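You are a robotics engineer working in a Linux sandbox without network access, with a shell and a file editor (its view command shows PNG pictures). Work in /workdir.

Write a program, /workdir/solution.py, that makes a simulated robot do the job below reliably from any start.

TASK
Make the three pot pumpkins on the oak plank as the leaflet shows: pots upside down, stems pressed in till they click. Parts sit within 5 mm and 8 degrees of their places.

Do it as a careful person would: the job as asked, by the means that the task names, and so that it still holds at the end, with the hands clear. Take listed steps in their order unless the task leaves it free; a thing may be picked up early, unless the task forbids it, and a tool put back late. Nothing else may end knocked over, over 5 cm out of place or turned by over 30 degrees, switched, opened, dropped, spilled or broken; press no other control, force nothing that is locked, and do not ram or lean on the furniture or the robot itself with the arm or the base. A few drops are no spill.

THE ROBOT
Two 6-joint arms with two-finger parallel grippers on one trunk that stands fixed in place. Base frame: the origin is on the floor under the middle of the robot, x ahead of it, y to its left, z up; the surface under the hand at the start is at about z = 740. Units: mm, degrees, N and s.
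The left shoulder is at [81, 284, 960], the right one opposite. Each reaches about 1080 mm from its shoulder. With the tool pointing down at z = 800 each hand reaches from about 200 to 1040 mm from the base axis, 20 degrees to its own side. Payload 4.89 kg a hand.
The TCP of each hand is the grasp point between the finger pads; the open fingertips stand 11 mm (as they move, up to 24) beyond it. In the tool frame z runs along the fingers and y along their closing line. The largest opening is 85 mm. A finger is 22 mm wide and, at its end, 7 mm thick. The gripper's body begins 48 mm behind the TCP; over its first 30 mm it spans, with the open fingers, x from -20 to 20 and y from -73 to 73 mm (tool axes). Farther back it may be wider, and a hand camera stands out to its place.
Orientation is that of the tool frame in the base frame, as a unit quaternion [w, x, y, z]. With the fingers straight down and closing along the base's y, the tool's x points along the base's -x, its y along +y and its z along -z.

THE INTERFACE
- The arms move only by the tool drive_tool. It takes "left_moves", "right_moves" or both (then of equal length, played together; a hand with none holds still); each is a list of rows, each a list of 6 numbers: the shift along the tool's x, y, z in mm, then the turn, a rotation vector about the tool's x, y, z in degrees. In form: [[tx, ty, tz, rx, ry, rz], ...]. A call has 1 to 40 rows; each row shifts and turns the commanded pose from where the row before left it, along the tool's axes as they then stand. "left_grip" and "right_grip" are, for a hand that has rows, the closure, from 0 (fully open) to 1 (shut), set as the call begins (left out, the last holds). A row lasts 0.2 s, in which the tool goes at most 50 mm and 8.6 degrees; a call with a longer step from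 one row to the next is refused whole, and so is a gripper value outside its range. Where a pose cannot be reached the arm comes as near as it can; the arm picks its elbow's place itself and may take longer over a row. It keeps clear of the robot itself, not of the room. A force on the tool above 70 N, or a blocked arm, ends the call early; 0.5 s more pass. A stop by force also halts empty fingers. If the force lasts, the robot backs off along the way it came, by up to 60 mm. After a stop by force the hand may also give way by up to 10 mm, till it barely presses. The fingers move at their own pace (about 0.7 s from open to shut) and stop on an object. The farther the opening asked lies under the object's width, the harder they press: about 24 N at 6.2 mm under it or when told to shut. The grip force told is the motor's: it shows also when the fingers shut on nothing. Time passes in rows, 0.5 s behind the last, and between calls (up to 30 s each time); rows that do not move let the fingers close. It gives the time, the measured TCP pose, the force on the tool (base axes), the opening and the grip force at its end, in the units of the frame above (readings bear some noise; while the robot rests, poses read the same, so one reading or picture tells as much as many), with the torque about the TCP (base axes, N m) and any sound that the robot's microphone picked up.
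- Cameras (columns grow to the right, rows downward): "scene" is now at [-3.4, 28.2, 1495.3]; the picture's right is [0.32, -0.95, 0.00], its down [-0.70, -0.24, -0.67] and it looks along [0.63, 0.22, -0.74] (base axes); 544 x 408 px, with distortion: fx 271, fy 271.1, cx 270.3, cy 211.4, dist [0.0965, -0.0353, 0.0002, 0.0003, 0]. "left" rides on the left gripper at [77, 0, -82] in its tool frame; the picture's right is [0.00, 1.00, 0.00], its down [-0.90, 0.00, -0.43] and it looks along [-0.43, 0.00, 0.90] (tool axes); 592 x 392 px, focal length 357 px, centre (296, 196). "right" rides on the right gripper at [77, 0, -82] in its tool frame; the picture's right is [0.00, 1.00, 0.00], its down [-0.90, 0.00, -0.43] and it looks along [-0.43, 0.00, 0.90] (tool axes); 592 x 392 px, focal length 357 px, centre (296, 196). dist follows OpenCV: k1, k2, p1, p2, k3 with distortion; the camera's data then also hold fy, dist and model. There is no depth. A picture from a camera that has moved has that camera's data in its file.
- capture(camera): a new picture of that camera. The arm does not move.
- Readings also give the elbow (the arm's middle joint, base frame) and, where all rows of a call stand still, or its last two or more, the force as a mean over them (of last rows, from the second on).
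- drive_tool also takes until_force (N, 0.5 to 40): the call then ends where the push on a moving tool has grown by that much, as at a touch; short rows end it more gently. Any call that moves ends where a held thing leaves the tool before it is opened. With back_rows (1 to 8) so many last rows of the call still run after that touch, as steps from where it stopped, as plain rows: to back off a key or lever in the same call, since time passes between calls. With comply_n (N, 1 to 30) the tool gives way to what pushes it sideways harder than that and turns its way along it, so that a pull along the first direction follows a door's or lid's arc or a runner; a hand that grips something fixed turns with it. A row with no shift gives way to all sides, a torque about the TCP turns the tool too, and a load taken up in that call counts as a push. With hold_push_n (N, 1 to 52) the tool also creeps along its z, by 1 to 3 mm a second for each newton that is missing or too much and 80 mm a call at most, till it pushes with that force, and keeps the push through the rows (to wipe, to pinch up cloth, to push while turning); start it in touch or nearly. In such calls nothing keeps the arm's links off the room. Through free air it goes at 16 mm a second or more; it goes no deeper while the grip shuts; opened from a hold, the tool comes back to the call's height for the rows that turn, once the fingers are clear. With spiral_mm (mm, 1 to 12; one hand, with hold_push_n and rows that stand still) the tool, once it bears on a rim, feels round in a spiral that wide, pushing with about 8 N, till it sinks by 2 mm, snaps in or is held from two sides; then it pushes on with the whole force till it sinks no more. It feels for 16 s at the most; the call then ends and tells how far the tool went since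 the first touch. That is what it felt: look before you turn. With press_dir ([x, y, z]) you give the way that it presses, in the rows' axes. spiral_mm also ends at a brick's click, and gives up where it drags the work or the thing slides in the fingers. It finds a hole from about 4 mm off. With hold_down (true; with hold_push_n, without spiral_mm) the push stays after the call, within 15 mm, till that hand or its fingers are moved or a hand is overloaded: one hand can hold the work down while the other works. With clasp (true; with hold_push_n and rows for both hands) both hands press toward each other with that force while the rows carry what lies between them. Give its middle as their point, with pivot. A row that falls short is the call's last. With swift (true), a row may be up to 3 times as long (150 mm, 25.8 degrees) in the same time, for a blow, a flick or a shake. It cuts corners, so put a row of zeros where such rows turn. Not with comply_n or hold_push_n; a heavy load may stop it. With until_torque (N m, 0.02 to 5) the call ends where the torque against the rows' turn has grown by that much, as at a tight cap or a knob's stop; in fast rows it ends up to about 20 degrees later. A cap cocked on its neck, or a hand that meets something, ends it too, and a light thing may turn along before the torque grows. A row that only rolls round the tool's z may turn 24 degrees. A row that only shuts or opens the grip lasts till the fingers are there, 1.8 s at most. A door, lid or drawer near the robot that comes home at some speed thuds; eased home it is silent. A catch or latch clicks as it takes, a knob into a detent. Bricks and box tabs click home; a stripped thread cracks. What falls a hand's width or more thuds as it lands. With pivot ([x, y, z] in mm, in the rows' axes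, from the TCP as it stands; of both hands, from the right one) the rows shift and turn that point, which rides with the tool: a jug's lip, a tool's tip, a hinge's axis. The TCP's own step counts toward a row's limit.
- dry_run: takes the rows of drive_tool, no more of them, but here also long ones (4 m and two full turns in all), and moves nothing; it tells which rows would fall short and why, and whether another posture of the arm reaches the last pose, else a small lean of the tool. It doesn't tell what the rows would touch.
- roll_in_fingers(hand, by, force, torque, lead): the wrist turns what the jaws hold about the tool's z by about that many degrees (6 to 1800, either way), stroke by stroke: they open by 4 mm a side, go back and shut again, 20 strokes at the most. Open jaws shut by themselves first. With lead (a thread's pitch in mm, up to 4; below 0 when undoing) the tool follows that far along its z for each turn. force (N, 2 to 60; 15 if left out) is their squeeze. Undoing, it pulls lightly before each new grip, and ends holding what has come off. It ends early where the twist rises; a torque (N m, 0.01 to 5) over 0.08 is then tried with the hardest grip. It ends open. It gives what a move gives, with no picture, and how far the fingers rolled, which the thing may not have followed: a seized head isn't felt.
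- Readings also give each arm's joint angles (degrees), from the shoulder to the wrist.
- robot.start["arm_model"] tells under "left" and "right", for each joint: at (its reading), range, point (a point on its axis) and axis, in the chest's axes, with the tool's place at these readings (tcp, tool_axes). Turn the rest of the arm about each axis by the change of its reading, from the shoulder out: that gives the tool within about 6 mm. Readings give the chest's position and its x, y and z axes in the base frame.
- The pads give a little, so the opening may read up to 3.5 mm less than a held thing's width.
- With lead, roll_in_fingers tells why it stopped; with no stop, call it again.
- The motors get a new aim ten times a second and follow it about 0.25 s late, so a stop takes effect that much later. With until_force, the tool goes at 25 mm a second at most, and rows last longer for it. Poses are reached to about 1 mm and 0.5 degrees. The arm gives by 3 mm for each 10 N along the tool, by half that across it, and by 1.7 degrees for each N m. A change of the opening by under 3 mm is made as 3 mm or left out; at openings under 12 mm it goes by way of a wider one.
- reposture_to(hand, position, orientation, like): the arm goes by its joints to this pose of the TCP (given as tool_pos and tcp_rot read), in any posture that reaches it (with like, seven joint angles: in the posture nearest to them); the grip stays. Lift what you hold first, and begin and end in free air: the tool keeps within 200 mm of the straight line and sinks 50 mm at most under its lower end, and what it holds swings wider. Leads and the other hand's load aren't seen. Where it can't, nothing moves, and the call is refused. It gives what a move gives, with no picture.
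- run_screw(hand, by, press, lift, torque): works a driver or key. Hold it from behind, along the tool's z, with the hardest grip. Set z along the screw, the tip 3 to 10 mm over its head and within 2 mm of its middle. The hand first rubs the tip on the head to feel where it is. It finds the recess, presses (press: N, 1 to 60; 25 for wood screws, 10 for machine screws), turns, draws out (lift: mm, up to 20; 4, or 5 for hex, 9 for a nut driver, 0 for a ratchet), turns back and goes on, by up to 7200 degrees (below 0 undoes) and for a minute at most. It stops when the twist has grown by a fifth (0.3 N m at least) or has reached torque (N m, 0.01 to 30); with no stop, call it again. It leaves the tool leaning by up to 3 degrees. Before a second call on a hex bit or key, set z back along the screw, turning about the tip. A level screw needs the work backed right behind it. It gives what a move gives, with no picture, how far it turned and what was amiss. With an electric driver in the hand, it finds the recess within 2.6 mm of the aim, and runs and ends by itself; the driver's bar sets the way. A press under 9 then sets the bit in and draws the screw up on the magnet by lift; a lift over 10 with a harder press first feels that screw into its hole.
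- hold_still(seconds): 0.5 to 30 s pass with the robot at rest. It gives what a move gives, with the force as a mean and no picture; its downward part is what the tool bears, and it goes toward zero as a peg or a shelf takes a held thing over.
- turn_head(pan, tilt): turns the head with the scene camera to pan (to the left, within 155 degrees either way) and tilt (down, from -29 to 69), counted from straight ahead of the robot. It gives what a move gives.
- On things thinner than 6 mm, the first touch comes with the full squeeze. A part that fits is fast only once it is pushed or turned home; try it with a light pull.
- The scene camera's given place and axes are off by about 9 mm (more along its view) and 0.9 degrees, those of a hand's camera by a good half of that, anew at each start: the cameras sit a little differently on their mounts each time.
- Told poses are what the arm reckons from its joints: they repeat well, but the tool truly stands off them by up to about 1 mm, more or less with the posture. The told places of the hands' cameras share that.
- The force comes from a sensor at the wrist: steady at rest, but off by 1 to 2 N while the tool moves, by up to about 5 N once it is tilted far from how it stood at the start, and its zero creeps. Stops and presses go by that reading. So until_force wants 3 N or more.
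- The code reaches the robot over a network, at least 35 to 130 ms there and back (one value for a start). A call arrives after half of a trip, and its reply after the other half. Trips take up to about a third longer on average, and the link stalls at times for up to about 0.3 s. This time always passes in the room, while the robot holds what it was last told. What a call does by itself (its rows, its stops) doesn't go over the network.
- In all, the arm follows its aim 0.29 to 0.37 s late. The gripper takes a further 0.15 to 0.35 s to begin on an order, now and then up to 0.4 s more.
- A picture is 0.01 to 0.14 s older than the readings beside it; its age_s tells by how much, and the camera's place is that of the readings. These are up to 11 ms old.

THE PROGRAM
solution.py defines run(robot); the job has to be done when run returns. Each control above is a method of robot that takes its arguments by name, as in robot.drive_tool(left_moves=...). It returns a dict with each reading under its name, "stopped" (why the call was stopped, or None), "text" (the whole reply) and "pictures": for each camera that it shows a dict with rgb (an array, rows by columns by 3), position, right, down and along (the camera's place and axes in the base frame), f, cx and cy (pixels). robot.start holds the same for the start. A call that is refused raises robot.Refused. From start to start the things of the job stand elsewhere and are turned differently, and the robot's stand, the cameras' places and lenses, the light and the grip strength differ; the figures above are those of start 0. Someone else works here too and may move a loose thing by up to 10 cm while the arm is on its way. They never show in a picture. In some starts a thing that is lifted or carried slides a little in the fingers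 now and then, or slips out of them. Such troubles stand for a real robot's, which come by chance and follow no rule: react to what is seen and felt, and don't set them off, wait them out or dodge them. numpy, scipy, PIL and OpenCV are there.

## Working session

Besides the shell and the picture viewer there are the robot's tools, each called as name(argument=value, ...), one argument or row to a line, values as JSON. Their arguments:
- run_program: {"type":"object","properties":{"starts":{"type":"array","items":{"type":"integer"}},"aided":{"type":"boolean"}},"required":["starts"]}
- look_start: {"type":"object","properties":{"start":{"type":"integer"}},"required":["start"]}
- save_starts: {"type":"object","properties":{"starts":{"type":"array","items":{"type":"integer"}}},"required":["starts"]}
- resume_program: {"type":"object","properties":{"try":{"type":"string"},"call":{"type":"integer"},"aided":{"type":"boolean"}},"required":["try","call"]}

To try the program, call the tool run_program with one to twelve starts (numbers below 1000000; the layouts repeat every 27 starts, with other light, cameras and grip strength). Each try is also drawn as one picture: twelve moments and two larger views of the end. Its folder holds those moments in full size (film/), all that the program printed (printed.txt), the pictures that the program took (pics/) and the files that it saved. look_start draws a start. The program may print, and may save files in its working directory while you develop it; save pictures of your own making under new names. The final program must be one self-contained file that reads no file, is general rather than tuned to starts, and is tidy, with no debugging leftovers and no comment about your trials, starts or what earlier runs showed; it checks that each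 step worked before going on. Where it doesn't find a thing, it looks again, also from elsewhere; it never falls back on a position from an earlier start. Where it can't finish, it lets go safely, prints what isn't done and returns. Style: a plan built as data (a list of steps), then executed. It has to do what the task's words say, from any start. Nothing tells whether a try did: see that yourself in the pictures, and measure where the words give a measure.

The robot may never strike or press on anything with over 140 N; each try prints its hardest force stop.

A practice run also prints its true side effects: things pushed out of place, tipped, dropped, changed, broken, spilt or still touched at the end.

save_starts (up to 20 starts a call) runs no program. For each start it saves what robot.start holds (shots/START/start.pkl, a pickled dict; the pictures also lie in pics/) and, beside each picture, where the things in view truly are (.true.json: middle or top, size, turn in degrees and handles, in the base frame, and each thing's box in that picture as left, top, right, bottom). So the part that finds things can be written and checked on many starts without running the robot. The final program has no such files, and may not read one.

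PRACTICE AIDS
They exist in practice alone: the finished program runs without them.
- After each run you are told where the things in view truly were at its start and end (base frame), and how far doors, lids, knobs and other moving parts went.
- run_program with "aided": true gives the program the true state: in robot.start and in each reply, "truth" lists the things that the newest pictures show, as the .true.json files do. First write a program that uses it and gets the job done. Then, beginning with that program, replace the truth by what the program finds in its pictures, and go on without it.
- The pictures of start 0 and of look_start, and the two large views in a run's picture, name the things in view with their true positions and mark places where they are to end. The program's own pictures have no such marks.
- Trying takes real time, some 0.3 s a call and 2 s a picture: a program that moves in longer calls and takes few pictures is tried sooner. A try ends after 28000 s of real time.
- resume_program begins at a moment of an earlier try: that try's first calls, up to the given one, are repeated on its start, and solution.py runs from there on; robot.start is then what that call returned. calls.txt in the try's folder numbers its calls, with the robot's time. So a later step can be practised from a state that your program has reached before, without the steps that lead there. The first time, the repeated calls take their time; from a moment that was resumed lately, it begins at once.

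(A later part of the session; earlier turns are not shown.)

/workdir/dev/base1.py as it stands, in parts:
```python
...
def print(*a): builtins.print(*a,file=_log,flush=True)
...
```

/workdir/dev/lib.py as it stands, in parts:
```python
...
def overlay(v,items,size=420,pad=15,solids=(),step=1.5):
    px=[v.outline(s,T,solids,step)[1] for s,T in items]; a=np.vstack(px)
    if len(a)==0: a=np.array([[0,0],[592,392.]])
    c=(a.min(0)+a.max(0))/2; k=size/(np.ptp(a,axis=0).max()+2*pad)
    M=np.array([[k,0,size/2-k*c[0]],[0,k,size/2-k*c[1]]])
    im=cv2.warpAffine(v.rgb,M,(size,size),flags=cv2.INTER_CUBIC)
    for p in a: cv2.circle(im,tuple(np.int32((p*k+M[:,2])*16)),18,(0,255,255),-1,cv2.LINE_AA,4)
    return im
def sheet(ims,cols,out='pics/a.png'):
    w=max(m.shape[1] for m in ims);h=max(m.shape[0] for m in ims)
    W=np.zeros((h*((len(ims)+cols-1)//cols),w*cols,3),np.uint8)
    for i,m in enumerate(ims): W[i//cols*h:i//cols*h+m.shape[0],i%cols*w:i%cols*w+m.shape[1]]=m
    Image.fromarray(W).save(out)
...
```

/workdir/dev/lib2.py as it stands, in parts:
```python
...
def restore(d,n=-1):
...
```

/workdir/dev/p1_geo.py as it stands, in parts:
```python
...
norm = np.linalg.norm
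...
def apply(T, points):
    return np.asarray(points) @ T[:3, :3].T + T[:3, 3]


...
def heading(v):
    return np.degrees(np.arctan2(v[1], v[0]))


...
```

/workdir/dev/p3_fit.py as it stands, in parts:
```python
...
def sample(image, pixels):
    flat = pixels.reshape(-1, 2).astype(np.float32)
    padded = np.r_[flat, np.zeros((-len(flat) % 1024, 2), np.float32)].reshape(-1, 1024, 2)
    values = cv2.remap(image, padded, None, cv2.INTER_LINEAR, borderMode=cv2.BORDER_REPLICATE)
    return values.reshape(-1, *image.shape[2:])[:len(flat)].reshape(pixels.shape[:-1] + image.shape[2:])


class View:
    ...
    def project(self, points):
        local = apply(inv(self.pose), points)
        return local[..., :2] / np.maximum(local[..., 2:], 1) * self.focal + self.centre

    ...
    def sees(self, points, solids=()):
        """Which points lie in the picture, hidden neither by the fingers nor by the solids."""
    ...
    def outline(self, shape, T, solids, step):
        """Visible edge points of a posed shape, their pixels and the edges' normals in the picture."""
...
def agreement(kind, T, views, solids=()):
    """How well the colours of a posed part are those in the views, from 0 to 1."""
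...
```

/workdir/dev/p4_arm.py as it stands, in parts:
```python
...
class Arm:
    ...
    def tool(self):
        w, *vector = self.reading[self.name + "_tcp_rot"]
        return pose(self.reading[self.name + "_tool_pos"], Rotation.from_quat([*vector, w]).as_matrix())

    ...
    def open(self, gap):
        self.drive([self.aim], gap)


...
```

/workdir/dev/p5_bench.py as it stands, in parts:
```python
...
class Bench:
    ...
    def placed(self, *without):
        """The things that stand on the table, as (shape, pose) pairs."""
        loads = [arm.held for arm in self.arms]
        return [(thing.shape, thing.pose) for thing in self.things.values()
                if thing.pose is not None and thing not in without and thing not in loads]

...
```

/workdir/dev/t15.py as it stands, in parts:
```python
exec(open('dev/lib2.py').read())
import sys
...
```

```bash
cd /workdir && cat > dev/lg.sh <<'E'
#!/bin/bash
# lg.sh run start from-pattern lines [d]  : compact log
f=/workdir/runs/$1_start$2/log.txt
sed -n "/$3/,\$p" $f | grep -v "^    try" | if [ "$5" = d ]; then cat; else grep -v "^  d[0-9]" ; fi | awk '/^  v[0-9]/{v=$1;next}{print (v?v" ":"")$0; v=""}' | sed -E 's/ +/ /g; s/\[ /[/g; s/ \]/]/g; s/true tilt/T/; s/stopped in row/STOP/; s/the force on the tool changed by as much.*//; s/'"'"'//g' | cut -c1-190 | head -$4
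E
chmod +x dev/lg.sh; dev/lg.sh 012 27 STEP 32; echo; dev/lg.sh 012 34 "STEP.*birch" 30; echo; dev/lg.sh 012 53 "STEP.*birch" 40 d
```

```text
STEP Step(action=stack, part=large pot, boss=0, turn=0) call 39
v19 measure plank m=0.49 n=594 at [847.3 180.3 752.9] tilt 0 yaw -90 ERR [-0.7 0.3 0.9] T 0 yaw -90.0
plan large pot 31 [(0, L, 1, 0.1, 7.2, 12), (9, L, 1, 1.6, 6.0, 63), (9, L, 26, 1.8, 5.0, 66), (123, L, 26, 1.3, 5.0, 40)]
v20 confirm large pot m=0.48 n=228 at [674.9 566.3 791.2] tilt 180 yaw -90 ERR [0.9 0.3 1.2] T 180 yaw -90.0
v21 hold large pot m=0.55 n=156 at [674.7 566.7 823.4] tilt 177 yaw -90 ERR [0.7 0.7 1.4] T 177 yaw -91.0 change [-0.4 -0.8 0.5 -3.5 0.3 0.]
plan large pot 14 [(0, L, 50, 0.0, 6.6, 8), (9, L, 50, 1.8, 4.2, 67), (9, L, 26, 1.7, 5.0, 66), (123, L, 26, 1.3, 5.0, 40)]
v22 hold large pot m=0.49 n=158 at [640. 562.9 816.1] tilt 105 yaw -26 ERR [-0. -0.1 1.1] T 105 yaw -26.0 change [-0.1 0. 0.5 -0.2 -0.1 -0.]
confirm board m=0.65 n=24 at [672.5 231.3 755.2] tilt 0 yaw -90 ERR [0.5 0.3 0.2] T 0 yaw -90.0
lowered large pot 1.1
v24 measure large pot m=0.59 n=428 at [639.6 561.9 787.4] tilt 106 yaw -26 ERR [0.6 0.9 0.4] T 105 yaw -26.0
sits? large pot [-246.7 -220.4 39.9] 105.5 0
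plan large pot 10 [(0, L, 26, 1.7, 5.0, 66), (123, L, 26, 1.3, 5.0, 40)]
v25 confirm large pot m=0.55 n=221 at [640.1 562.4 786.9] tilt 106 yaw -26 ERR [1.1 1.4 -0.1] T 105 yaw -26.0
v26 hold large pot m=0.60 n=136 at [640.6 562.1 817.5] tilt 106 yaw -26 ERR [0.6 1.1 0.5] T 106 yaw -26.0 change [0.4 -0.2 0.6 -0. 0.5 0.]
plan large pot 2 [(0, L, 50, 0.0, 5.3, 66), (123, L, 50, 1.3, 5.3, 41)]
v27 hold large pot m=0.56 n=136 at [848.1 280.3 828.8] tilt 0 yaw -150 ERR [0.1 0.3 0.8] T 1 yaw -147.0 change [-0.1 0. 0. 0.2 0.1 -0.2]
confirm plank m=0.06 n=154 at [847.5 179.9 752.9] tilt 0 yaw -90 ERR [-0.5 -0.1 0.9] T 0 yaw -90.0
mishap the plank is not where it was
plan large pot 4 [(0, L, 50, 0.0, 5.2, 66), (10, L, 50, 1.7, 5.2, 65)]
v28 hold large pot m=0.58 n=136 at [640.3 562.9 816.1] tilt 105 yaw -11 ERR [0.3 1.9 0.1] T 104 yaw -12.0 change [0.1 -0. -0.1 -0.2 -0. 0.2]
confirm board m=0.46 n=80 at [673.7 230.7 754.9] tilt 0 yaw -90 ERR [1.7 -0.3 -0.1] T 0 yaw -90.0
lowered large pot 0.8
v30 measure large pot m=0.55 n=429 at [633.9 560.5 787.6] tilt 106 yaw -13 ERR [-0.1 0.5 0.6] T 105 yaw -11.0
sits? large pot [-243.1 -214.5 40.2] 105.6 0
plan large pot 2 [(0, L, 20, 2.3, 4.4, 76), (121, L, 20, 0.6, 5.4, 30)]
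v31 confirm large pot m=0.56 n=226 at [634.6 561.1 786.8] tilt 106 yaw -14 ERR [0.6 1.1 -0.2] T 105 yaw -11.0
v32 hold large pot m=0.60 n=137 at [634.8 561. 816.5] tilt 106 yaw -14 ERR [0.8 1. -0.5] T 105 yaw -11.0 change [0.1 -0.1 0.2 -0.4 0.1 0.2]
plan large pot 2 [(0, L, 50, 0.0, 3.0, 76), (121, L, 50, 0.6, 5.7, 30)]
v33 hold large pot m=0.59 n=137 at [847.9 279.5 829.9] tilt 0 yaw -150 ERR [-0.1 0.5 1.9] T 1 yaw -156.0 change [-0.1 -0. 0.2 0.2 0.1 -0.1]
confirm plank m=0.07 n=143 at [848.3 180.1 752.2] tilt 0 yaw -90 ERR [0.3 0.1 0.2] T 0 yaw -90.0
mishap the plank is not where it was
plan large pot 2 [(0, L, 50, 0.0, 3.3, 76), (10, L, 50, 2.3, 4.3, 75)]

STEP Step(action=plug, part=birch stem, boss=0, turn=0) call 312
v102 measure large pot m=0.43 n=383 at [947.4 326.4 799.3] tilt 0 yaw -105 ERR [0.4 -0.6 0.3] T 0 yaw -100.0
plan birch stem 136 [(0, R, 119, 6.5, -0.1, 30), (9, R, 119, 2.1, 2.8, 60), (9, L, 95, 0.1, 6.9, 15), (325, L, 95, 0.1, 6.9, 15)]
v103 confirm birch stem m=0.15 n=115 at [834. -176.2 749.2] tilt 90 yaw 85 ERR [-1. -0.2 0.2] T 88 yaw 87.0
mishap the birch stem is not where it was
v105 measure large pot m=0.41 n=392 at [947.4 326.5 799.] tilt 0 yaw -105 ERR [0.4 -0.5 -0.] T 0 yaw -100.0
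v107 measure birch stem m=0.44 n=269 at [834.4 -176.2 748.8] tilt 89 yaw 87 ERR [-0.6 -0.2 -0.2] T 88 yaw 87.0
sits? birch stem [504.2 -103. -99.3] 88.5 176.7
plan birch stem 156 [(0, R, 165, 2.0, 1.1, 29), (8, R, 165, 2.2, 2.5, 60), (8, L, 141, 0.1, 6.3, 15), (325, L, 141, 0.1, 6.3, 15)]
v108 confirm birch stem m=0.14 n=109 at [834.1 -176.4 748.9] tilt 88 yaw 88 ERR [-0.9 -0.4 -0.1] T 88 yaw 87.0
mishap the birch stem is not where it was
v110 measure large pot m=0.42 n=383 at [947.5 326.4 799.2] tilt 0 yaw -105 ERR [0.5 -0.6 0.2] T 0 yaw -100.0
v112 measure birch stem m=0.45 n=269 at [834.2 -176.5 748.8] tilt 88 yaw 88 ERR [-0.8 -0.5 -0.2] T 88 yaw 87.0
sits? birch stem [504.4 -103.2 -99.3] 87.9 177.9
plan birch stem 148 [(0, R, 119, 2.2, 0.8, 29), (9, R, 119, 2.1, 2.8, 60), (9, L, 95, 0.1, 6.9, 15), (325, L, 95, 0.1, 6.9, 15)]
v113 confirm birch stem m=0.15 n=115 at [833.9 -176.3 748.8] tilt 88 yaw 88 ERR [-1.1 -0.3 -0.2] T 88 yaw 87.0
mishap the birch stem is not where it was
v115 measure large pot m=0.42 n=386 at [947.4 326.5 799.1] tilt 0 yaw -105 ERR [0.4 -0.5 0.1] T 0 yaw -100.0
v117 measure birch stem m=0.46 n=268 at [834.3 -176.3 748.8] tilt 87 yaw 90 ERR [-0.7 -0.3 -0.2] T 88 yaw 87.0
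sits? birch stem [504.2 -103. -99.3] 87.4 179.3
plan birch stem 106 [(0, R, 119, 1.7, 1.6, 27), (9, R, 119, 2.1, 2.8, 60), (9, L, 95, 0.1, 6.9, 15), (325, L, 95, 0.1, 6.9, 15)]
v118 confirm birch stem m=0.16 n=115 at [834. -176.5 748.8] tilt 88 yaw 89 ERR [-1. -0.5 -0.2] T 88 yaw 87.0
mishap the birch stem is not where it was
v120 measure large pot m=0.43 n=388 at [947.5 326.6 799.1] tilt 0 yaw -105 ERR [0.5 -0.4 0.1] T 0 yaw -100.0
v122 measure birch stem m=0.45 n=268 at [834.3 -176.3 748.8] tilt 88 yaw 87 ERR [-0.7 -0.3 -0.2] T 88 yaw 87.0
sits? birch stem [504.4 -103.2 -99.3] 88.4 177.3
plan birch stem 114 [(0, R, 165, 1.8, 1.4, 28), (8, R, 165, 2.2, 2.5, 60), (8, L, 141, 0.1, 6.3, 15), (325, L, 141, 0.1, 6.3, 15)]
v123 confirm birch stem m=0.15 n=112 at [833.5 -176.2 749.5] tilt 90 yaw 85 ERR [-1.5 -0.2 0.5] T 88 yaw 87.0
mishap the birch stem is not where it was
v125 measure large pot m=0.40 n=389 at [947.3 326.6 798.8] tilt 0 yaw -105 ERR [0.3 -0.4 -0.2] T 0 yaw -100.0

STEP Step(action=plug, part=birch stem, boss=0, turn=0) call 515
 d516 t=1206.5 l n=14 to [963.1 339.5 927.7] err [-0.2 -1.6 1.4] F [1.1, 1.2, -0.9] gap 85.1 0.1 {_grip: 0.0} 
v156 d518 t=1210.6 l n=16 to [948.7 230.2 927.7] err [0. -1.4 1.5] F [0.7, 0.8, -0.5] gap 85.1 0.1 {_grip: 0.0} 
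v157 measure large pot m=0.52 n=374 at [997.9 279.2 800.1] tilt 0 yaw 150 ERR [0.9 0.2 1.1] T 0 yaw 143.0
plan birch stem 63 [(0, R, 257, 2.7, 0.5, 34), (1, R, 257, 2.4, 2.0, 60), (1, L, 233, 0.1, 5.5, 15), (325, L, 233, 0.5, 5.5, 15)]
 d520 t=1220.5 l n=16 to [500. 560. 1120.] err [-0.1 -0.6 0.1] F [0.6, 0.7, -0.9] gap 85.1 0.1 {_grip: 0.0} 
 d521 t=1225.0 r n=19 to [741.3 -137.1 814.6] err [0.7 0.3 0.6] F [-0.1, -0.3, 0.6] gap 85.1 0.1 {_grip: 0.0} 
v158 confirm birch stem m=0.25 n=102 at [705.1 -100.6 749.8] tilt 93 yaw -142 ERR [0.1 0.4 0.8] T 97 yaw -119.0
 d523 t=1226.8 r n=1 to [740.3 -136.2 813.2] err [1.1 -0.1 1.] F [0.3, -0.3, 0.2] gap 22.1 0.0 {_grip: 0.73} 
 d524 t=1227.8 r n=1 to [740.3 -136.2 813.2] err [1.1 -0.1 1.] F [0.2, -0.4, 0.1] gap 22.1 0.1 {_grip: 0.73} 
 d525 t=1231.4 r n=14 to [719.4 -115.6 769.] err [0.6 0.1 0.6] F [0.2, -0.6, 0.8] gap 22.1 0.0 {force: 6} 
 d526 t=1232.9 r n=1 to [719.4 -115.6 769.] err [0.6 0.1 0.7] F [-0.1, -0.5, 1.0] gap 16.8 39.4 {_grip: 1.0} 
 d527 t=1234.7 r n=5 to [719.4 -115.6 799.] err [0.4 -0.1 0.8] F [0.0, -0.5, 0.1] gap 16.8 40.3 {} 
v159 hold birch stem m=0.18 n=65 at [706.5 -101. 780.2] tilt 93 yaw -140 ERR [0.5 -1. 1.2] T 97 yaw -119.0 change [1.2 -1.4 -1.4 -1. 0.3 -2.]
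hold wide birch stem m=0.31 n=77 at [705.8 -99.5 783.5] tilt 105 yaw -143 ERR [-0.2 0.5 4.5] T 97 yaw -119.0 change [3.6 -1.6 -1.4 -0.9 -11.4 -1.8]
plan birch stem 40 [(0, R, 1152, 0.0, 1.0, 22), (9, R, 1152, 4.1, 1.3, 71), (9, L, 51, 2.2, 6.6, 30), (325, L, 51, 1.9, 5.1, 30)]
 d529 t=1250.7 r n=36 to [776.7 -181.9 827.1] err [0.8 -0.3 0.5] F [0.4, -0.7, 1.5] gap 16.8 40.2 {} 
v160 hold birch stem m=0.31 n=62 at [771. -161.9 811.4] tilt 5 yaw 29 ERR [1. -3.9 -1.6] T 8 yaw -54.0 change [-2.2 0.3 -0.9 -0. 4.6 0.]
hold wide birch stem m=0.33 n=79 at [771.8 -165. 812.] tilt 8 yaw 30 ERR [1.8 -7. -1.] T 8 yaw -54.0 change [3. -0.1 -2. -0.3 -8.6 -1.]
plan birch stem 11 [(0, R, 1152, 0.0, 0.0, 14), (304, R, 1152, 1.8, 1.3, 11), (304, R, 255, 1.9, 1.4, 30), (1, R, 255, 1.4, 7.0, 60), (1, L, 233, 0.1, 5.5, 15), (325, L, 233, 0.5, 5.5, 15)]
 d531 t=1264.3 r n=27 to [783.9 181.8 806.7] err [0.7 -0.7 0.5] F [0.1, 0.2, 0.8] gap 16.8 39.8 {} 
v161 hold birch stem m=0.20 n=66 at [793.8 187.8 788.7] tilt 84 yaw 121 ERR [0.8 0.8 8.7] T 74 yaw 76.0 change [-1.1 0.1 -1.9 0. 6.2 0.]
hold wide birch stem m=0.27 n=62 at [787.8 184.8 789.7] tilt 73 yaw 124 ERR [-5.2 -2.2 9.7] T 74 yaw 76.0 change [0.9 0.3 -4.9 0.2 17.4 0.6]
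plan birch stem 17 [(0, R, 1152, 0.0, -3.2, 31), (1, R, 1152, 12.0, -0.8, 63), (1, L, 233, 0.1, 5.5, 15), (325, L, 233, 0.5, 5.5, 15)]
 d533 t=1277.9 r n=28 to [754.3 -160. 820.7] err [0.9 -0.3 0.7] F [0.0, 2.0, 0.5] gap 16.8 40.0 {} 
v162 hold birch stem m=0.35 n=63 at [769.3 -162.8 811.2] tilt 2 yaw -90 ERR [-7.7 2.2 8.2] T 2 yaw -174.0 change [-0.4 -0.2 -0.1 0.1 -1.8 0.1]
confirm board m=0.64 n=131 at [830.9 187.7 755.1] tilt 0 yaw -90 ERR [-0.1 0.7 0.1] T 0 yaw -90.0
 d535 t=1279.2 r n=1 to [755.4 -160. 817.5] err [-0.3 -0.1 2.2] F [-2.2, 1.7, 3.9] gap 16.8 39.0 {} 
 d536 t=1280.3 r n=21 to [755.8 -160. 787.2] err [-0.5 -0.6 32.4] F [-0.1, 2.9, 2.1] gap 16.8 40.1 {force: 4.0} STOP 2 (right hand): 
lowered birch stem 28.2
 d537 t=1281.2 r n=1 to [755.4 -160. 819.3] err [0.8 -0.8 1.1] F [-0.3, 2.1, 0.5] gap 16.8 39.8 {} 
mishap the birch stem met something on its way down
plan birch stem 8 [(0, R, 1152, 0.0, -3.6, 29), (48, R, 1152, 6.8, -0.0, 64)]
 d538 t=1287.6 r n=5 to [816.5 -156.3 821.7] err [0.9 -0.3 1.6] F [-1.1, 2.1, 0.3] gap 16.8 39.8 {} 
v163 hold birch stem m=0.32 n=63 at [829.8 -163. 813.6] tilt 1 yaw -105 ERR [-7.2 4. 8.6] T 1 yaw 170.0 change [0.6 0. -0.5 -0.1 -1. -0.3]
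confirm board m=0.68 n=63 at [830.9 187.6 755.1] tilt 0 yaw -90 ERR [-0.1 0.6 0.1] T 0 yaw -90.0
 d540 t=1288.9 r n=1 to [816.4 -156.4 816.9] err [0.8 0.1 1.9] F [-1.1, 1.4, 2.8] gap 16.8 39.5 {} 
 d541 t=1289.9 r n=21 to [815.6 -156.6 787.] err [1.4 0.2 31.8] F [0.4, 2.3, 1.8] gap 16.8 38.9 {force: 4.0} STOP 2 (right hand): 
lowered birch stem 28.0
 d542 t=1290.9 r n=1 to [816.4 -156.4 818.9] err [-0.2 -0.7 2.1] F [-0.5, 2.3, -0.3] gap 16.8 39.7 {} 
```

```bash
cd /workdir && cat > dev/ov.py <<'E'
# ov.py run:start:view:thing ...  overlay of the believed pose (held or placed)
exec(open('dev/lib2.py').read())
import sys
ims=[]; full='-f' in sys.argv
for a in sys.argv[1:]:
    if a[0]=='-': continue
    run,st,n,k=a.split(':'); b,arm,v=restore(f'runs/{run}_start{st}',int(n)); th=[t for t in b.things.values() if t.name.startswith(k)][0]
    T=v.tool@arm.grip if arm.held is th else th.pose
    sol=b.placed(th)+([(arm.held.shape,v.tool@arm.grip)] if arm.held not in (None,th) else [])
    if T is None: im=v.rgb.copy()
    elif full:
        im=v.rgb.copy()
        for p in v.outline(th.shape,T,sol,4)[1]: cv2.circle(im,tuple(np.int32(p*16)),14,(0,255,255),-1,cv2.LINE_AA,4)
    else: im=overlay(v,[(th.shape,T)],size=400,pad=30,solids=sol,step=2.5)
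    if T is not None:
        print(a,'agree',round(agreement(th.kind,T,[v],sol),2),[(c,len(ch),round(float(norm(np.median(ch,0))),2),round(heading(np.median(ch,0)))) for c,p in th.kind.colours for ch in [sample(v.chroma,v.project(apply(T,p)))[v.sees(apply(T,p),sol)]] if len(ch)])
    cv2.putText(im,a,(4,14),0,.45,(255,0,255)); ims.append(im)
sheet(ims,2 if full else 3)
E
python3 dev/ov.py -f 012:27:27:plank 012:34:103:birch 012:53:158:birch 012:53:159:birch 012:53:160:birch 012:27:33:plank
```

```text
012:27:27:plank agree 0.18 [('oak', 13, 0.6, 40)]
012:34:103:birch agree 0.23 [('beech', 3, 0.12, 78), ('bark', 12, 0.13, 76)]
012:53:158:birch agree 0.26 [('beech', 3, 0.15, 73), ('bark', 12, 0.15, 73)]
012:53:159:birch agree 0.1 [('beech', 3, 0.12, 75), ('bark', 12, 0.14, 70)]
012:53:160:birch agree 0.86 [('beech', 3, 0.44, 64), ('bark', 12, 0.15, 70)]
012:27:33:plank agree 0.18 [('oak', 15, 0.61, 39)]
```

View /workdir/pics/a.png

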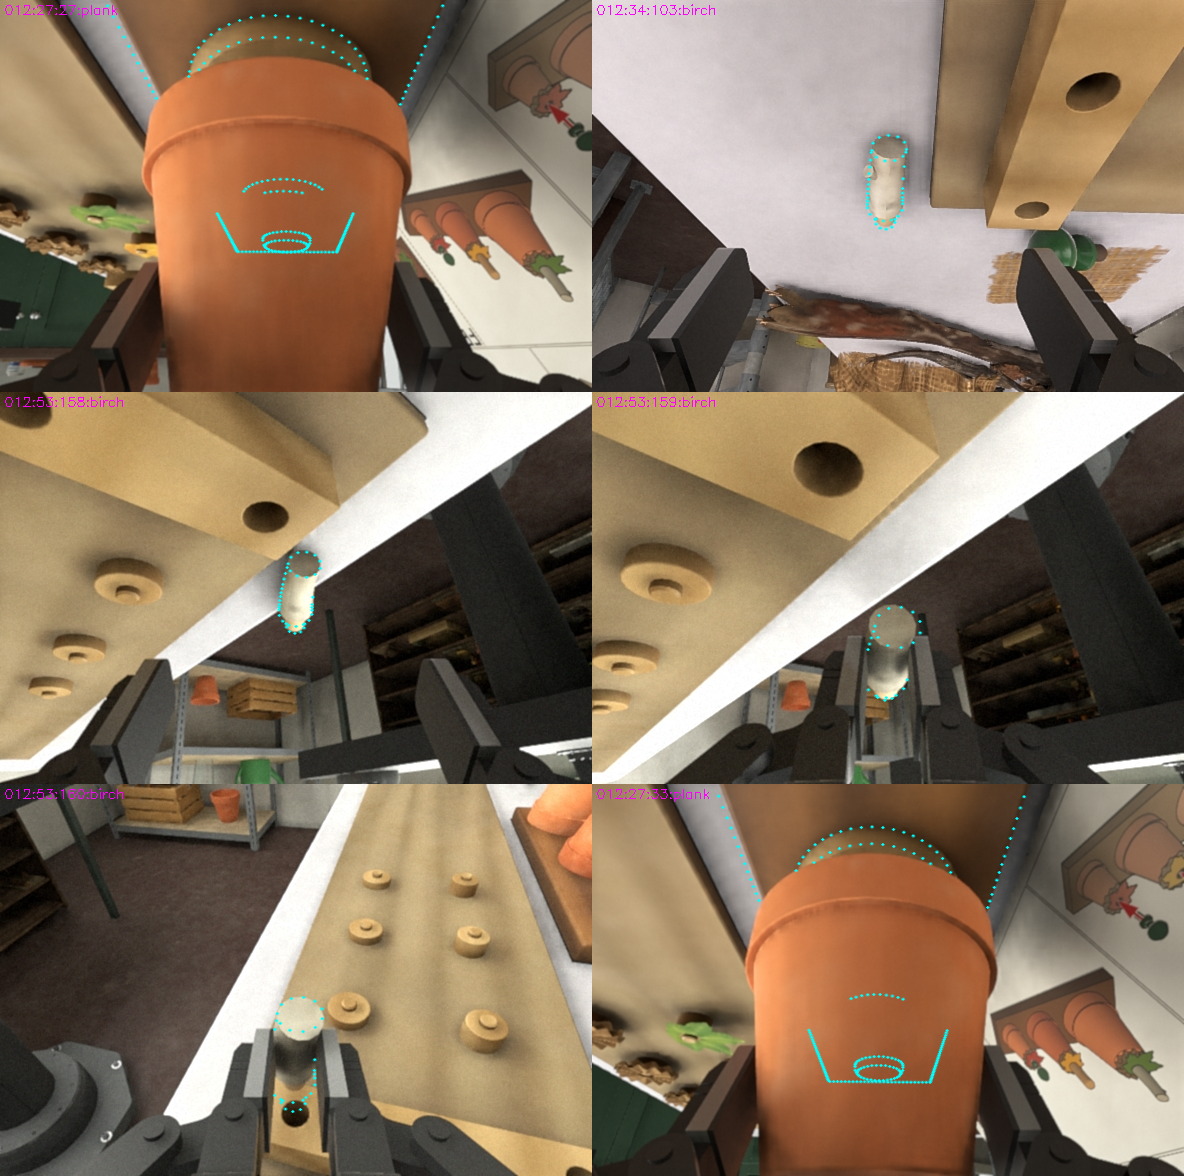

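```bash
cd /workdir && ls dev && wc -l dev/p*.py && cat dev/build.sh && cat dev/p1_geo.py dev/p2a_hand.py
```

```text
base0.py
base1.py
build.sh
d_notes.py
e1.py
e2.py
e3.py
fake.py
he.pkl
he.py
ideal.py
kin.py
lay0.pkl
lay13.pkl
lay16.pkl
lay19.pkl
lay21.pkl
lay22.pkl
lay23.pkl
lay25.pkl
lay26.pkl
lay4.pkl
lay5.pkl
lay7.pkl
leaf2.py
leaf_all.py
lg.sh
lib.py
lib2.py
meas.py
mont.py
ov.py
p1_geo.py
p2a_hand.py
p2b_kit.py
p3_fit.py
p3b_calib.py
p4_arm.py
p5_bench.py
p6_plan.py
p7_work.py
shapefit.py
sv.py
t1.py
t10.py
t11.py
t12.py
t13.py
t14.py
t15.py
t2.py
t3.py
t4.py
t5.py
t6.py
t7.py
t8.py
t9.py
  256 dev/p1_geo.py
   74 dev/p2a_hand.py
  154 dev/p2b_kit.py
  186 dev/p3_fit.py
   35 dev/p3b_calib.py
  163 dev/p4_arm.py
  294 dev/p5_bench.py
  137 dev/p6_plan.py
  217 dev/p7_work.py
 1516 total
#!/bin/bash
# usage: build.sh dev|final [extra files]
cd /workdir/dev
if [ "$1" = final ]; then cat p[1-9]*.py | grep -v '# DEV' > ../solution.py; else shift; cat p[1-9]*.py d_notes.py "$@" > ../solution.py; fi
python3 -m py_compile ../solution.py && wc -l ../solution.py
"""Builds the three pot pumpkins of the leaflet on the oak plank.

Every part is found by fitting its shape to the edges in the hand cameras'
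pictures.  A planner picks the arm, the grasp and, where one grasp cannot turn
a part far enough, a place to set it down in between.  Units: mm, degrees, N.
"""
import itertools
from collections import namedtuple
from functools import lru_cache

import cv2
import numpy as np
from scipy.ndimage import maximum_filter
from scipy.optimize import least_squares
from scipy.spatial.transform import Rotation

# ---------------------------------------------------------------- geometry

X, Y, Z = np.eye(3)
inv = np.linalg.inv
norm = np.linalg.norm


def unit(v):
    v = np.asarray(v, float)
    return v / np.maximum(norm(v, axis=-1, keepdims=True), 1e-9)


def shift(x=0.0, y=0.0, z=0.0):
    T = np.eye(4)
    T[:3, 3] = x, y, z
    return T


def pose(position, R):
    T = shift(*position)
    T[:3, :3] = R
    return T


def turn(axis, degrees):
    return pose((0, 0, 0), Rotation.from_rotvec(unit(axis) * degrees, degrees=True).as_matrix())


def twist(six):
    """The pose given by a shift and a rotation vector."""
    return pose(six[:3], Rotation.from_rotvec(six[3:], degrees=True).as_matrix())


def untwist(T):
    return np.r_[T[:3, 3], Rotation.from_matrix(T[:3, :3]).as_rotvec(degrees=True)]


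def apply(T, points):
    return np.asarray(points) @ T[:3, :3].T + T[:3, 3]


def angle(a, b):
    return np.degrees(np.arccos(np.clip(unit(a) @ unit(b), -1, 1)))


def heading(v):
    return np.degrees(np.arctan2(v[1], v[0]))


def wrap(degrees, period=360):
    return (degrees + period / 2) % period - period / 2


def ring(count):
    a = np.arange(count) * 2 * np.pi / count
    return np.c_[np.cos(a), np.sin(a), 0 * a]


def spaced(length, step):
    """Fractions that spread points evenly over a length."""
    count = max(1, round(length / step))
    return (np.arange(count)[:, None] + 0.5) / count


def straight(start, end, count):
    """Poses along a straight line, turning evenly."""
    step = untwist(inv(start) @ end)
    return np.array([start @ twist(step * t) for t in np.linspace(0, 1, count + 1)])


# ------------------------------------------------------------------ shapes
# A shape gives the signed distance of points from it and, for an eye, points
# on the edges that a picture may show, with the edges' directions.

class Field:
    """Signed distance from a plane polygon."""
    SCALE = 4

    def __init__(self, polygon):
        self.low = polygon.min(0) - 20
        self.size = np.ceil((polygon.max(0) + 20 - self.low) * self.SCALE).astype(int)
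        inside = np.zeros(self.size[::-1], np.uint8)
        cv2.fillPoly(inside, [np.int32((polygon - self.low) * self.SCALE * 16)], 1, shift=4)
        self.grid = (cv2.distanceTransform(1 - inside, cv2.DIST_L2, 5)
                     - cv2.distanceTransform(inside, cv2.DIST_L2, 5)) / self.SCALE

    def __call__(self, u, v):
        u, v = (u - self.low[0]) * self.SCALE, (v - self.low[1]) * self.SCALE
        i, j = np.clip(u, 0, self.size[0] - 1), np.clip(v, 0, self.size[1] - 1)
        return self.grid[(j + 0.5).astype(int), (i + 0.5).astype(int)] + np.hypot(u - i, v - j) / self.SCALE


class Lathe:
    """A solid turned about z from (radius, z) corners, anticlockwise; its axis may bend toward x."""

    def __init__(self, profile, creases=(), bend=None):
        self.profile = np.array(profile, float)
        self.creases = creases
        self.bend = np.array(bend or [(0, 0)], float).T
        outline = self.profile
        if outline[0, 0] == 0:
            outline = np.r_[outline, outline[::-1] * (-1, 1)]
        self.field = Field(outline)
        radius, top = self.profile.max(0)
        self.box = np.array([(-radius, -radius, self.profile[:, 1].min()), (radius, radius, top)])
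        self.sides = np.roll(self.profile, -1, 0) - self.profile
        self.normals = unit(self.sides[:, ::-1] * (1, -1))

    def bent(self, points):
        return points + np.interp(points[:, 2], *self.bend)[:, None] * X

    def distance(self, p):
        return self.field(np.hypot(p[..., 0] - np.interp(p[..., 2], *self.bend), p[..., 1]), p[..., 2])

    def skin(self, step):
        stations = np.vstack([np.linspace(corner, corner + side, int(norm(side) / step) + 1, endpoint=False)
                              for corner, side in zip(self.profile, self.sides) if max(corner[0], side[0]) > 0])
        return self.bent(np.vstack([r * ring(int(2 * np.pi * r / step) + 1) + z * Z for r, z in stations]))

    def edges(self, eye, step):
        points, ways = [], []
        out = unit(eye * (1, 1, 0))
        for i, ((r, z), side, (nr, nz)) in enumerate(zip(self.profile, self.sides, self.normals)):
            if r == 0:
                continue
            cosine = (nr * r - nz * (eye[2] - z)) / (nr * (eye @ out) + 1e-9)
            if nr > 0.05 and abs(cosine) < 1:
                along = (r, z) + side * spaced(norm(side), step)
                for sign in (-1, 1):
                    radial = cosine * out + sign * np.sqrt(1 - cosine ** 2) * np.cross(Z, out)
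                    points.append(along[:, :1] * radial + along[:, 1:] * Z)
                    ways.append(np.tile(unit(side[0] * radial + side[1] * Z), (len(along), 1)))
            before = self.normals[i - 1]
            if before[0] * nz - before[1] * nr > 0:
                radial = ring(max(10, int(2 * np.pi * r / step)))
                faces = [n[0] * (radial @ eye - r) + n[1] * (eye[2] - z) > 0 for n in (before, (nr, nz))]
                shown = faces[0] | faces[1] if i in self.creases else faces[0] ^ faces[1]
                points.append(r * radial[shown] + z * Z)
                ways.append(np.cross(Z, radial[shown]))
        return self.bent(np.vstack(points)), np.vstack(ways)


class Wires:
    """A solid whose edges are fixed closed lines."""

    def __init__(self, loops):
        self.loops = [np.array(loop, float) for loop in loops]
        every = np.vstack(self.loops)
        self.box = np.array([every.min(0), every.max(0)])
        self.sampled = {}

    def edges(self, eye, step):
        if step not in self.sampled:
            points, ways = [], []
            for loop in self.loops:
                sides = np.roll(loop, -1, 0) - loop
                ends = np.cumsum(norm(sides, axis=1))
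                at = spaced(ends[-1], step)[:, 0] * ends[-1]
                i = np.searchsorted(ends, at)
                ways.append(unit(sides[i]))
                points.append(loop[i] + sides[i] - (ends[i] - at)[:, None] * ways[-1])
            self.sampled[step] = np.vstack(points), np.vstack(ways)
        return self.sampled[step]

    def skin(self, step):
        return self.edges(Z, step)[0]


class Sheet(Wires):
    """A flat part with a hole at its origin; it lies between two heights, its outline is the first loop."""

    def __init__(self, loops, hole, low, high):
        super().__init__([*loops, hole[0] * ring(40) + hole[1] * Z])
        self.field, self.hole, self.low, self.high = Field(self.loops[0][:, :2]), hole[0], low, high
        self.box[0, 2] = 0

    def distance(self, p):
        across = np.maximum(self.field(p[..., 0], p[..., 1]), self.hole - np.hypot(p[..., 0], p[..., 1]))
        upward = np.maximum(self.low - p[..., 2], p[..., 2] - self.high)
        return np.hypot(np.maximum(across, 0), np.maximum(upward, 0)) + np.minimum(np.maximum(across, upward), 0)


class Block(Wires):
    """A box between two corners, with round holes (x, y, radius) in its top; its outline may lie lower by a bevel."""

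    def __init__(self, low, high, holes=(), bevel=0.0):
        corners = [(low[0], low[1]), (high[0], low[1]), (high[0], high[1]), (low[0], high[1])]
        super().__init__([[(x, y, high[2] - bevel) for x, y in corners]]
                         + [r * ring(40) + (x, y, high[2]) for x, y, r in holes])
        self.box = np.array([low, high], float)
        self.holes = holes

    def distance(self, p):
        d = np.maximum(self.box[0] - p, p - self.box[1])
        d = norm(np.maximum(d, 0), axis=-1) + np.minimum(d.max(-1), 0)
        for x, y, r in self.holes:
            d = np.maximum(d, r - np.hypot(p[..., 0] - x, p[..., 1] - y))
        return d

    def skin(self, step):
        axes = [np.linspace(a, b, int(np.ceil((b - a) / step)) + 1) for a, b in self.box.T]
        grid = np.stack(np.meshgrid(*axes), -1).reshape(-1, 3)
        return grid[((grid == self.box[0]) | (grid == self.box[1])).any(1)]


class Group:
    """Shapes fixed to one another, each at its offset."""

    def __init__(self, members):
        self.members = [(shape, np.array(offset, float)) for shape, offset in members]
        corners = np.vstack([shape.box + offset for shape, offset in self.members])
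        self.box = np.array([corners.min(0), corners.max(0)])

    def distance(self, p):
        return nearest([(shape, shift(*offset)) for shape, offset in self.members], p)

    def edges(self, eye, step):
        found = [(shape.edges(eye - offset, step), offset) for shape, offset in self.members]
        return np.vstack([e[0] + offset for e, offset in found]), np.vstack([e[1] for e, _ in found])

    def skin(self, step):
        return np.vstack([shape.skin(step) + offset for shape, offset in self.members])


def nearest(solids, points, far=15.0):
    """Signed distance, up to far, of points from the nearest of some (shape, pose) pairs."""
    flat = points.reshape(-1, 3)
    best = np.full(len(flat), far)
    low, high = flat.min(0, initial=np.inf), flat.max(0, initial=-np.inf)
    for shape, T in solids:
        middle = apply(T, (shape.box[0] + shape.box[1]) / 2)
        half = abs(T[:3, :3]) @ (shape.box[1] - shape.box[0]) / 2 + far
        if (middle + half < low).any() or (middle - half > high).any():
            continue
        near = np.flatnonzero(abs(flat[:, 2] - middle[2]) < half[2])
        near = near[(abs(flat[near, :2] - middle[:2]) < half[:2]).all(1)]
        if len(near):
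            best[near] = np.minimum(best[near], shape.distance((flat[near] - T[:3, 3]) @ T[:3, :3]))
    return best.reshape(points.shape[:-1])

# ---------------------------------------------------------------- the hand

MOUNT = pose((76.85, 0, -81.45), np.array([Y, unit((-0.9034, 0, -0.4288)), unit((-0.4288, 0, 0.9034))]).T)
WIDEST = 85.0
PAD_WIDTH, PAD_LENGTH = 22.0, 37.5


def fingertip(gap):
    """How far the fingertips stand beyond the TCP; they swing forward as they close."""
    return np.sqrt(57.15 ** 2 - (gap / 2 - 5.4) ** 2) - 32.4


def mirrored(*boxes):
    return [(Block((-x, low, back), (x, high, front)), (0, 0, 0))
            for x, inner, outer, back, front in boxes for low, high in ((inner, outer), (-outer, -inner))]


@lru_cache(maxsize=None)
def fingers(gap):
    """Pads, their backs, the knuckles and the links, at an opening."""
    y, tip = gap / 2, fingertip(gap)
    return Group(mirrored((11, y, y + 7.5, tip - PAD_LENGTH, tip), (8, y + 7, y + 14, tip - 40, tip - 7),
                          (19.5, y, y + 17, tip - 56, tip - 39), (14, y + 12, y + 31, tip - 62, tip - 42),
                          (19.5, 0.5 * y, max(y + 30, 60), -100, tip - 54)))


PALM = Group([(Block((-16, -30, -62), (16, 30, -48)), (0, 0, 0)), (Block((-20, -45, -92), (20, 45, -60)), (0, 0, 0)),
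              (Lathe([(0, -145), (39, -145), (39, -88), (0, -88)]), (0, 0, 0)),
              (Lathe([(0, -300), (42, -300), (42, -145), (0, -145)]), (0, 0, 0)),
              (Block((64, -21, -112), (101, 21, -76)), (0, 0, 0)), (Block((36, -6, -120), (70, 6, -92)), (0, 0, 0)),
              (Block((-53, -18, -118), (-28, 18, -78)), (0, 0, 0))])


@lru_cache(maxsize=None)
def hand_points(gap):
    """Points on the hand, and the room that each should keep: none at the pads, more farther back."""
    points = np.vstack([shape.skin(3.8 if i < 4 else 9) for i, (shape, _) in enumerate(fingers(gap).members)]
                       + [PALM.skin(14)])
    return points, np.interp(fingertip(gap) - points[:, 2], (20, 45, 100), (0, 1.5, 6))


@lru_cache(maxsize=None)
def hand_corners(width, opening):
    """The few points of the hand that are the first to touch something in a grasp."""
    def fronts(members, count):
        return [(x, y, shape.box[1, 2]) for shape, _ in members
                for x in np.linspace(*shape.box[:, 0], count) for y in shape.box[:, 1]]

    return np.array(fronts(fingers(width).members[:2], 3) + fronts(fingers(opening).members[:2], 3)
                    + fronts(fingers(opening).members[2:8] + PALM.members[4::2], 2))


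Grasp = namedtuple("Grasp", "tool width opening cost")


def pinches(contact, closing, tilt, width, dip, slack=16.0, cost=0.0):
    """Both ways to close along a level line through a point, with the tool tilted about that line.

    The pads reach down by dip below the point; slack is how much wider the fingers come in.
    """
    side = np.cross(closing, -Z)
    lean, level = np.sin(np.radians(tilt)), np.cos(np.radians(tilt))
    along, across = lean * side - level * Z, level * side + lean * Z
    inside = min(PAD_WIDTH / 2, 0.5 * dip / (abs(lean) + 1e-9))
    depth = (dip - inside * abs(lean)) / level
    tcp = contact + (depth - fingertip(width)) * along + np.sign(lean) * (PAD_WIDTH / 2 - inside) * across
    return jaws(tcp, along, closing, width, slack, cost)


def jaws(tcp, along, closing, width, slack, cost):
    """A grasp and its twin with the camera on the other side."""
    return [Grasp(pose(tcp, np.array([np.cross(y, along), y, along]).T), width, min(width + slack, WIDEST), cost)
            for y in (unit(closing), -unit(closing))]
```

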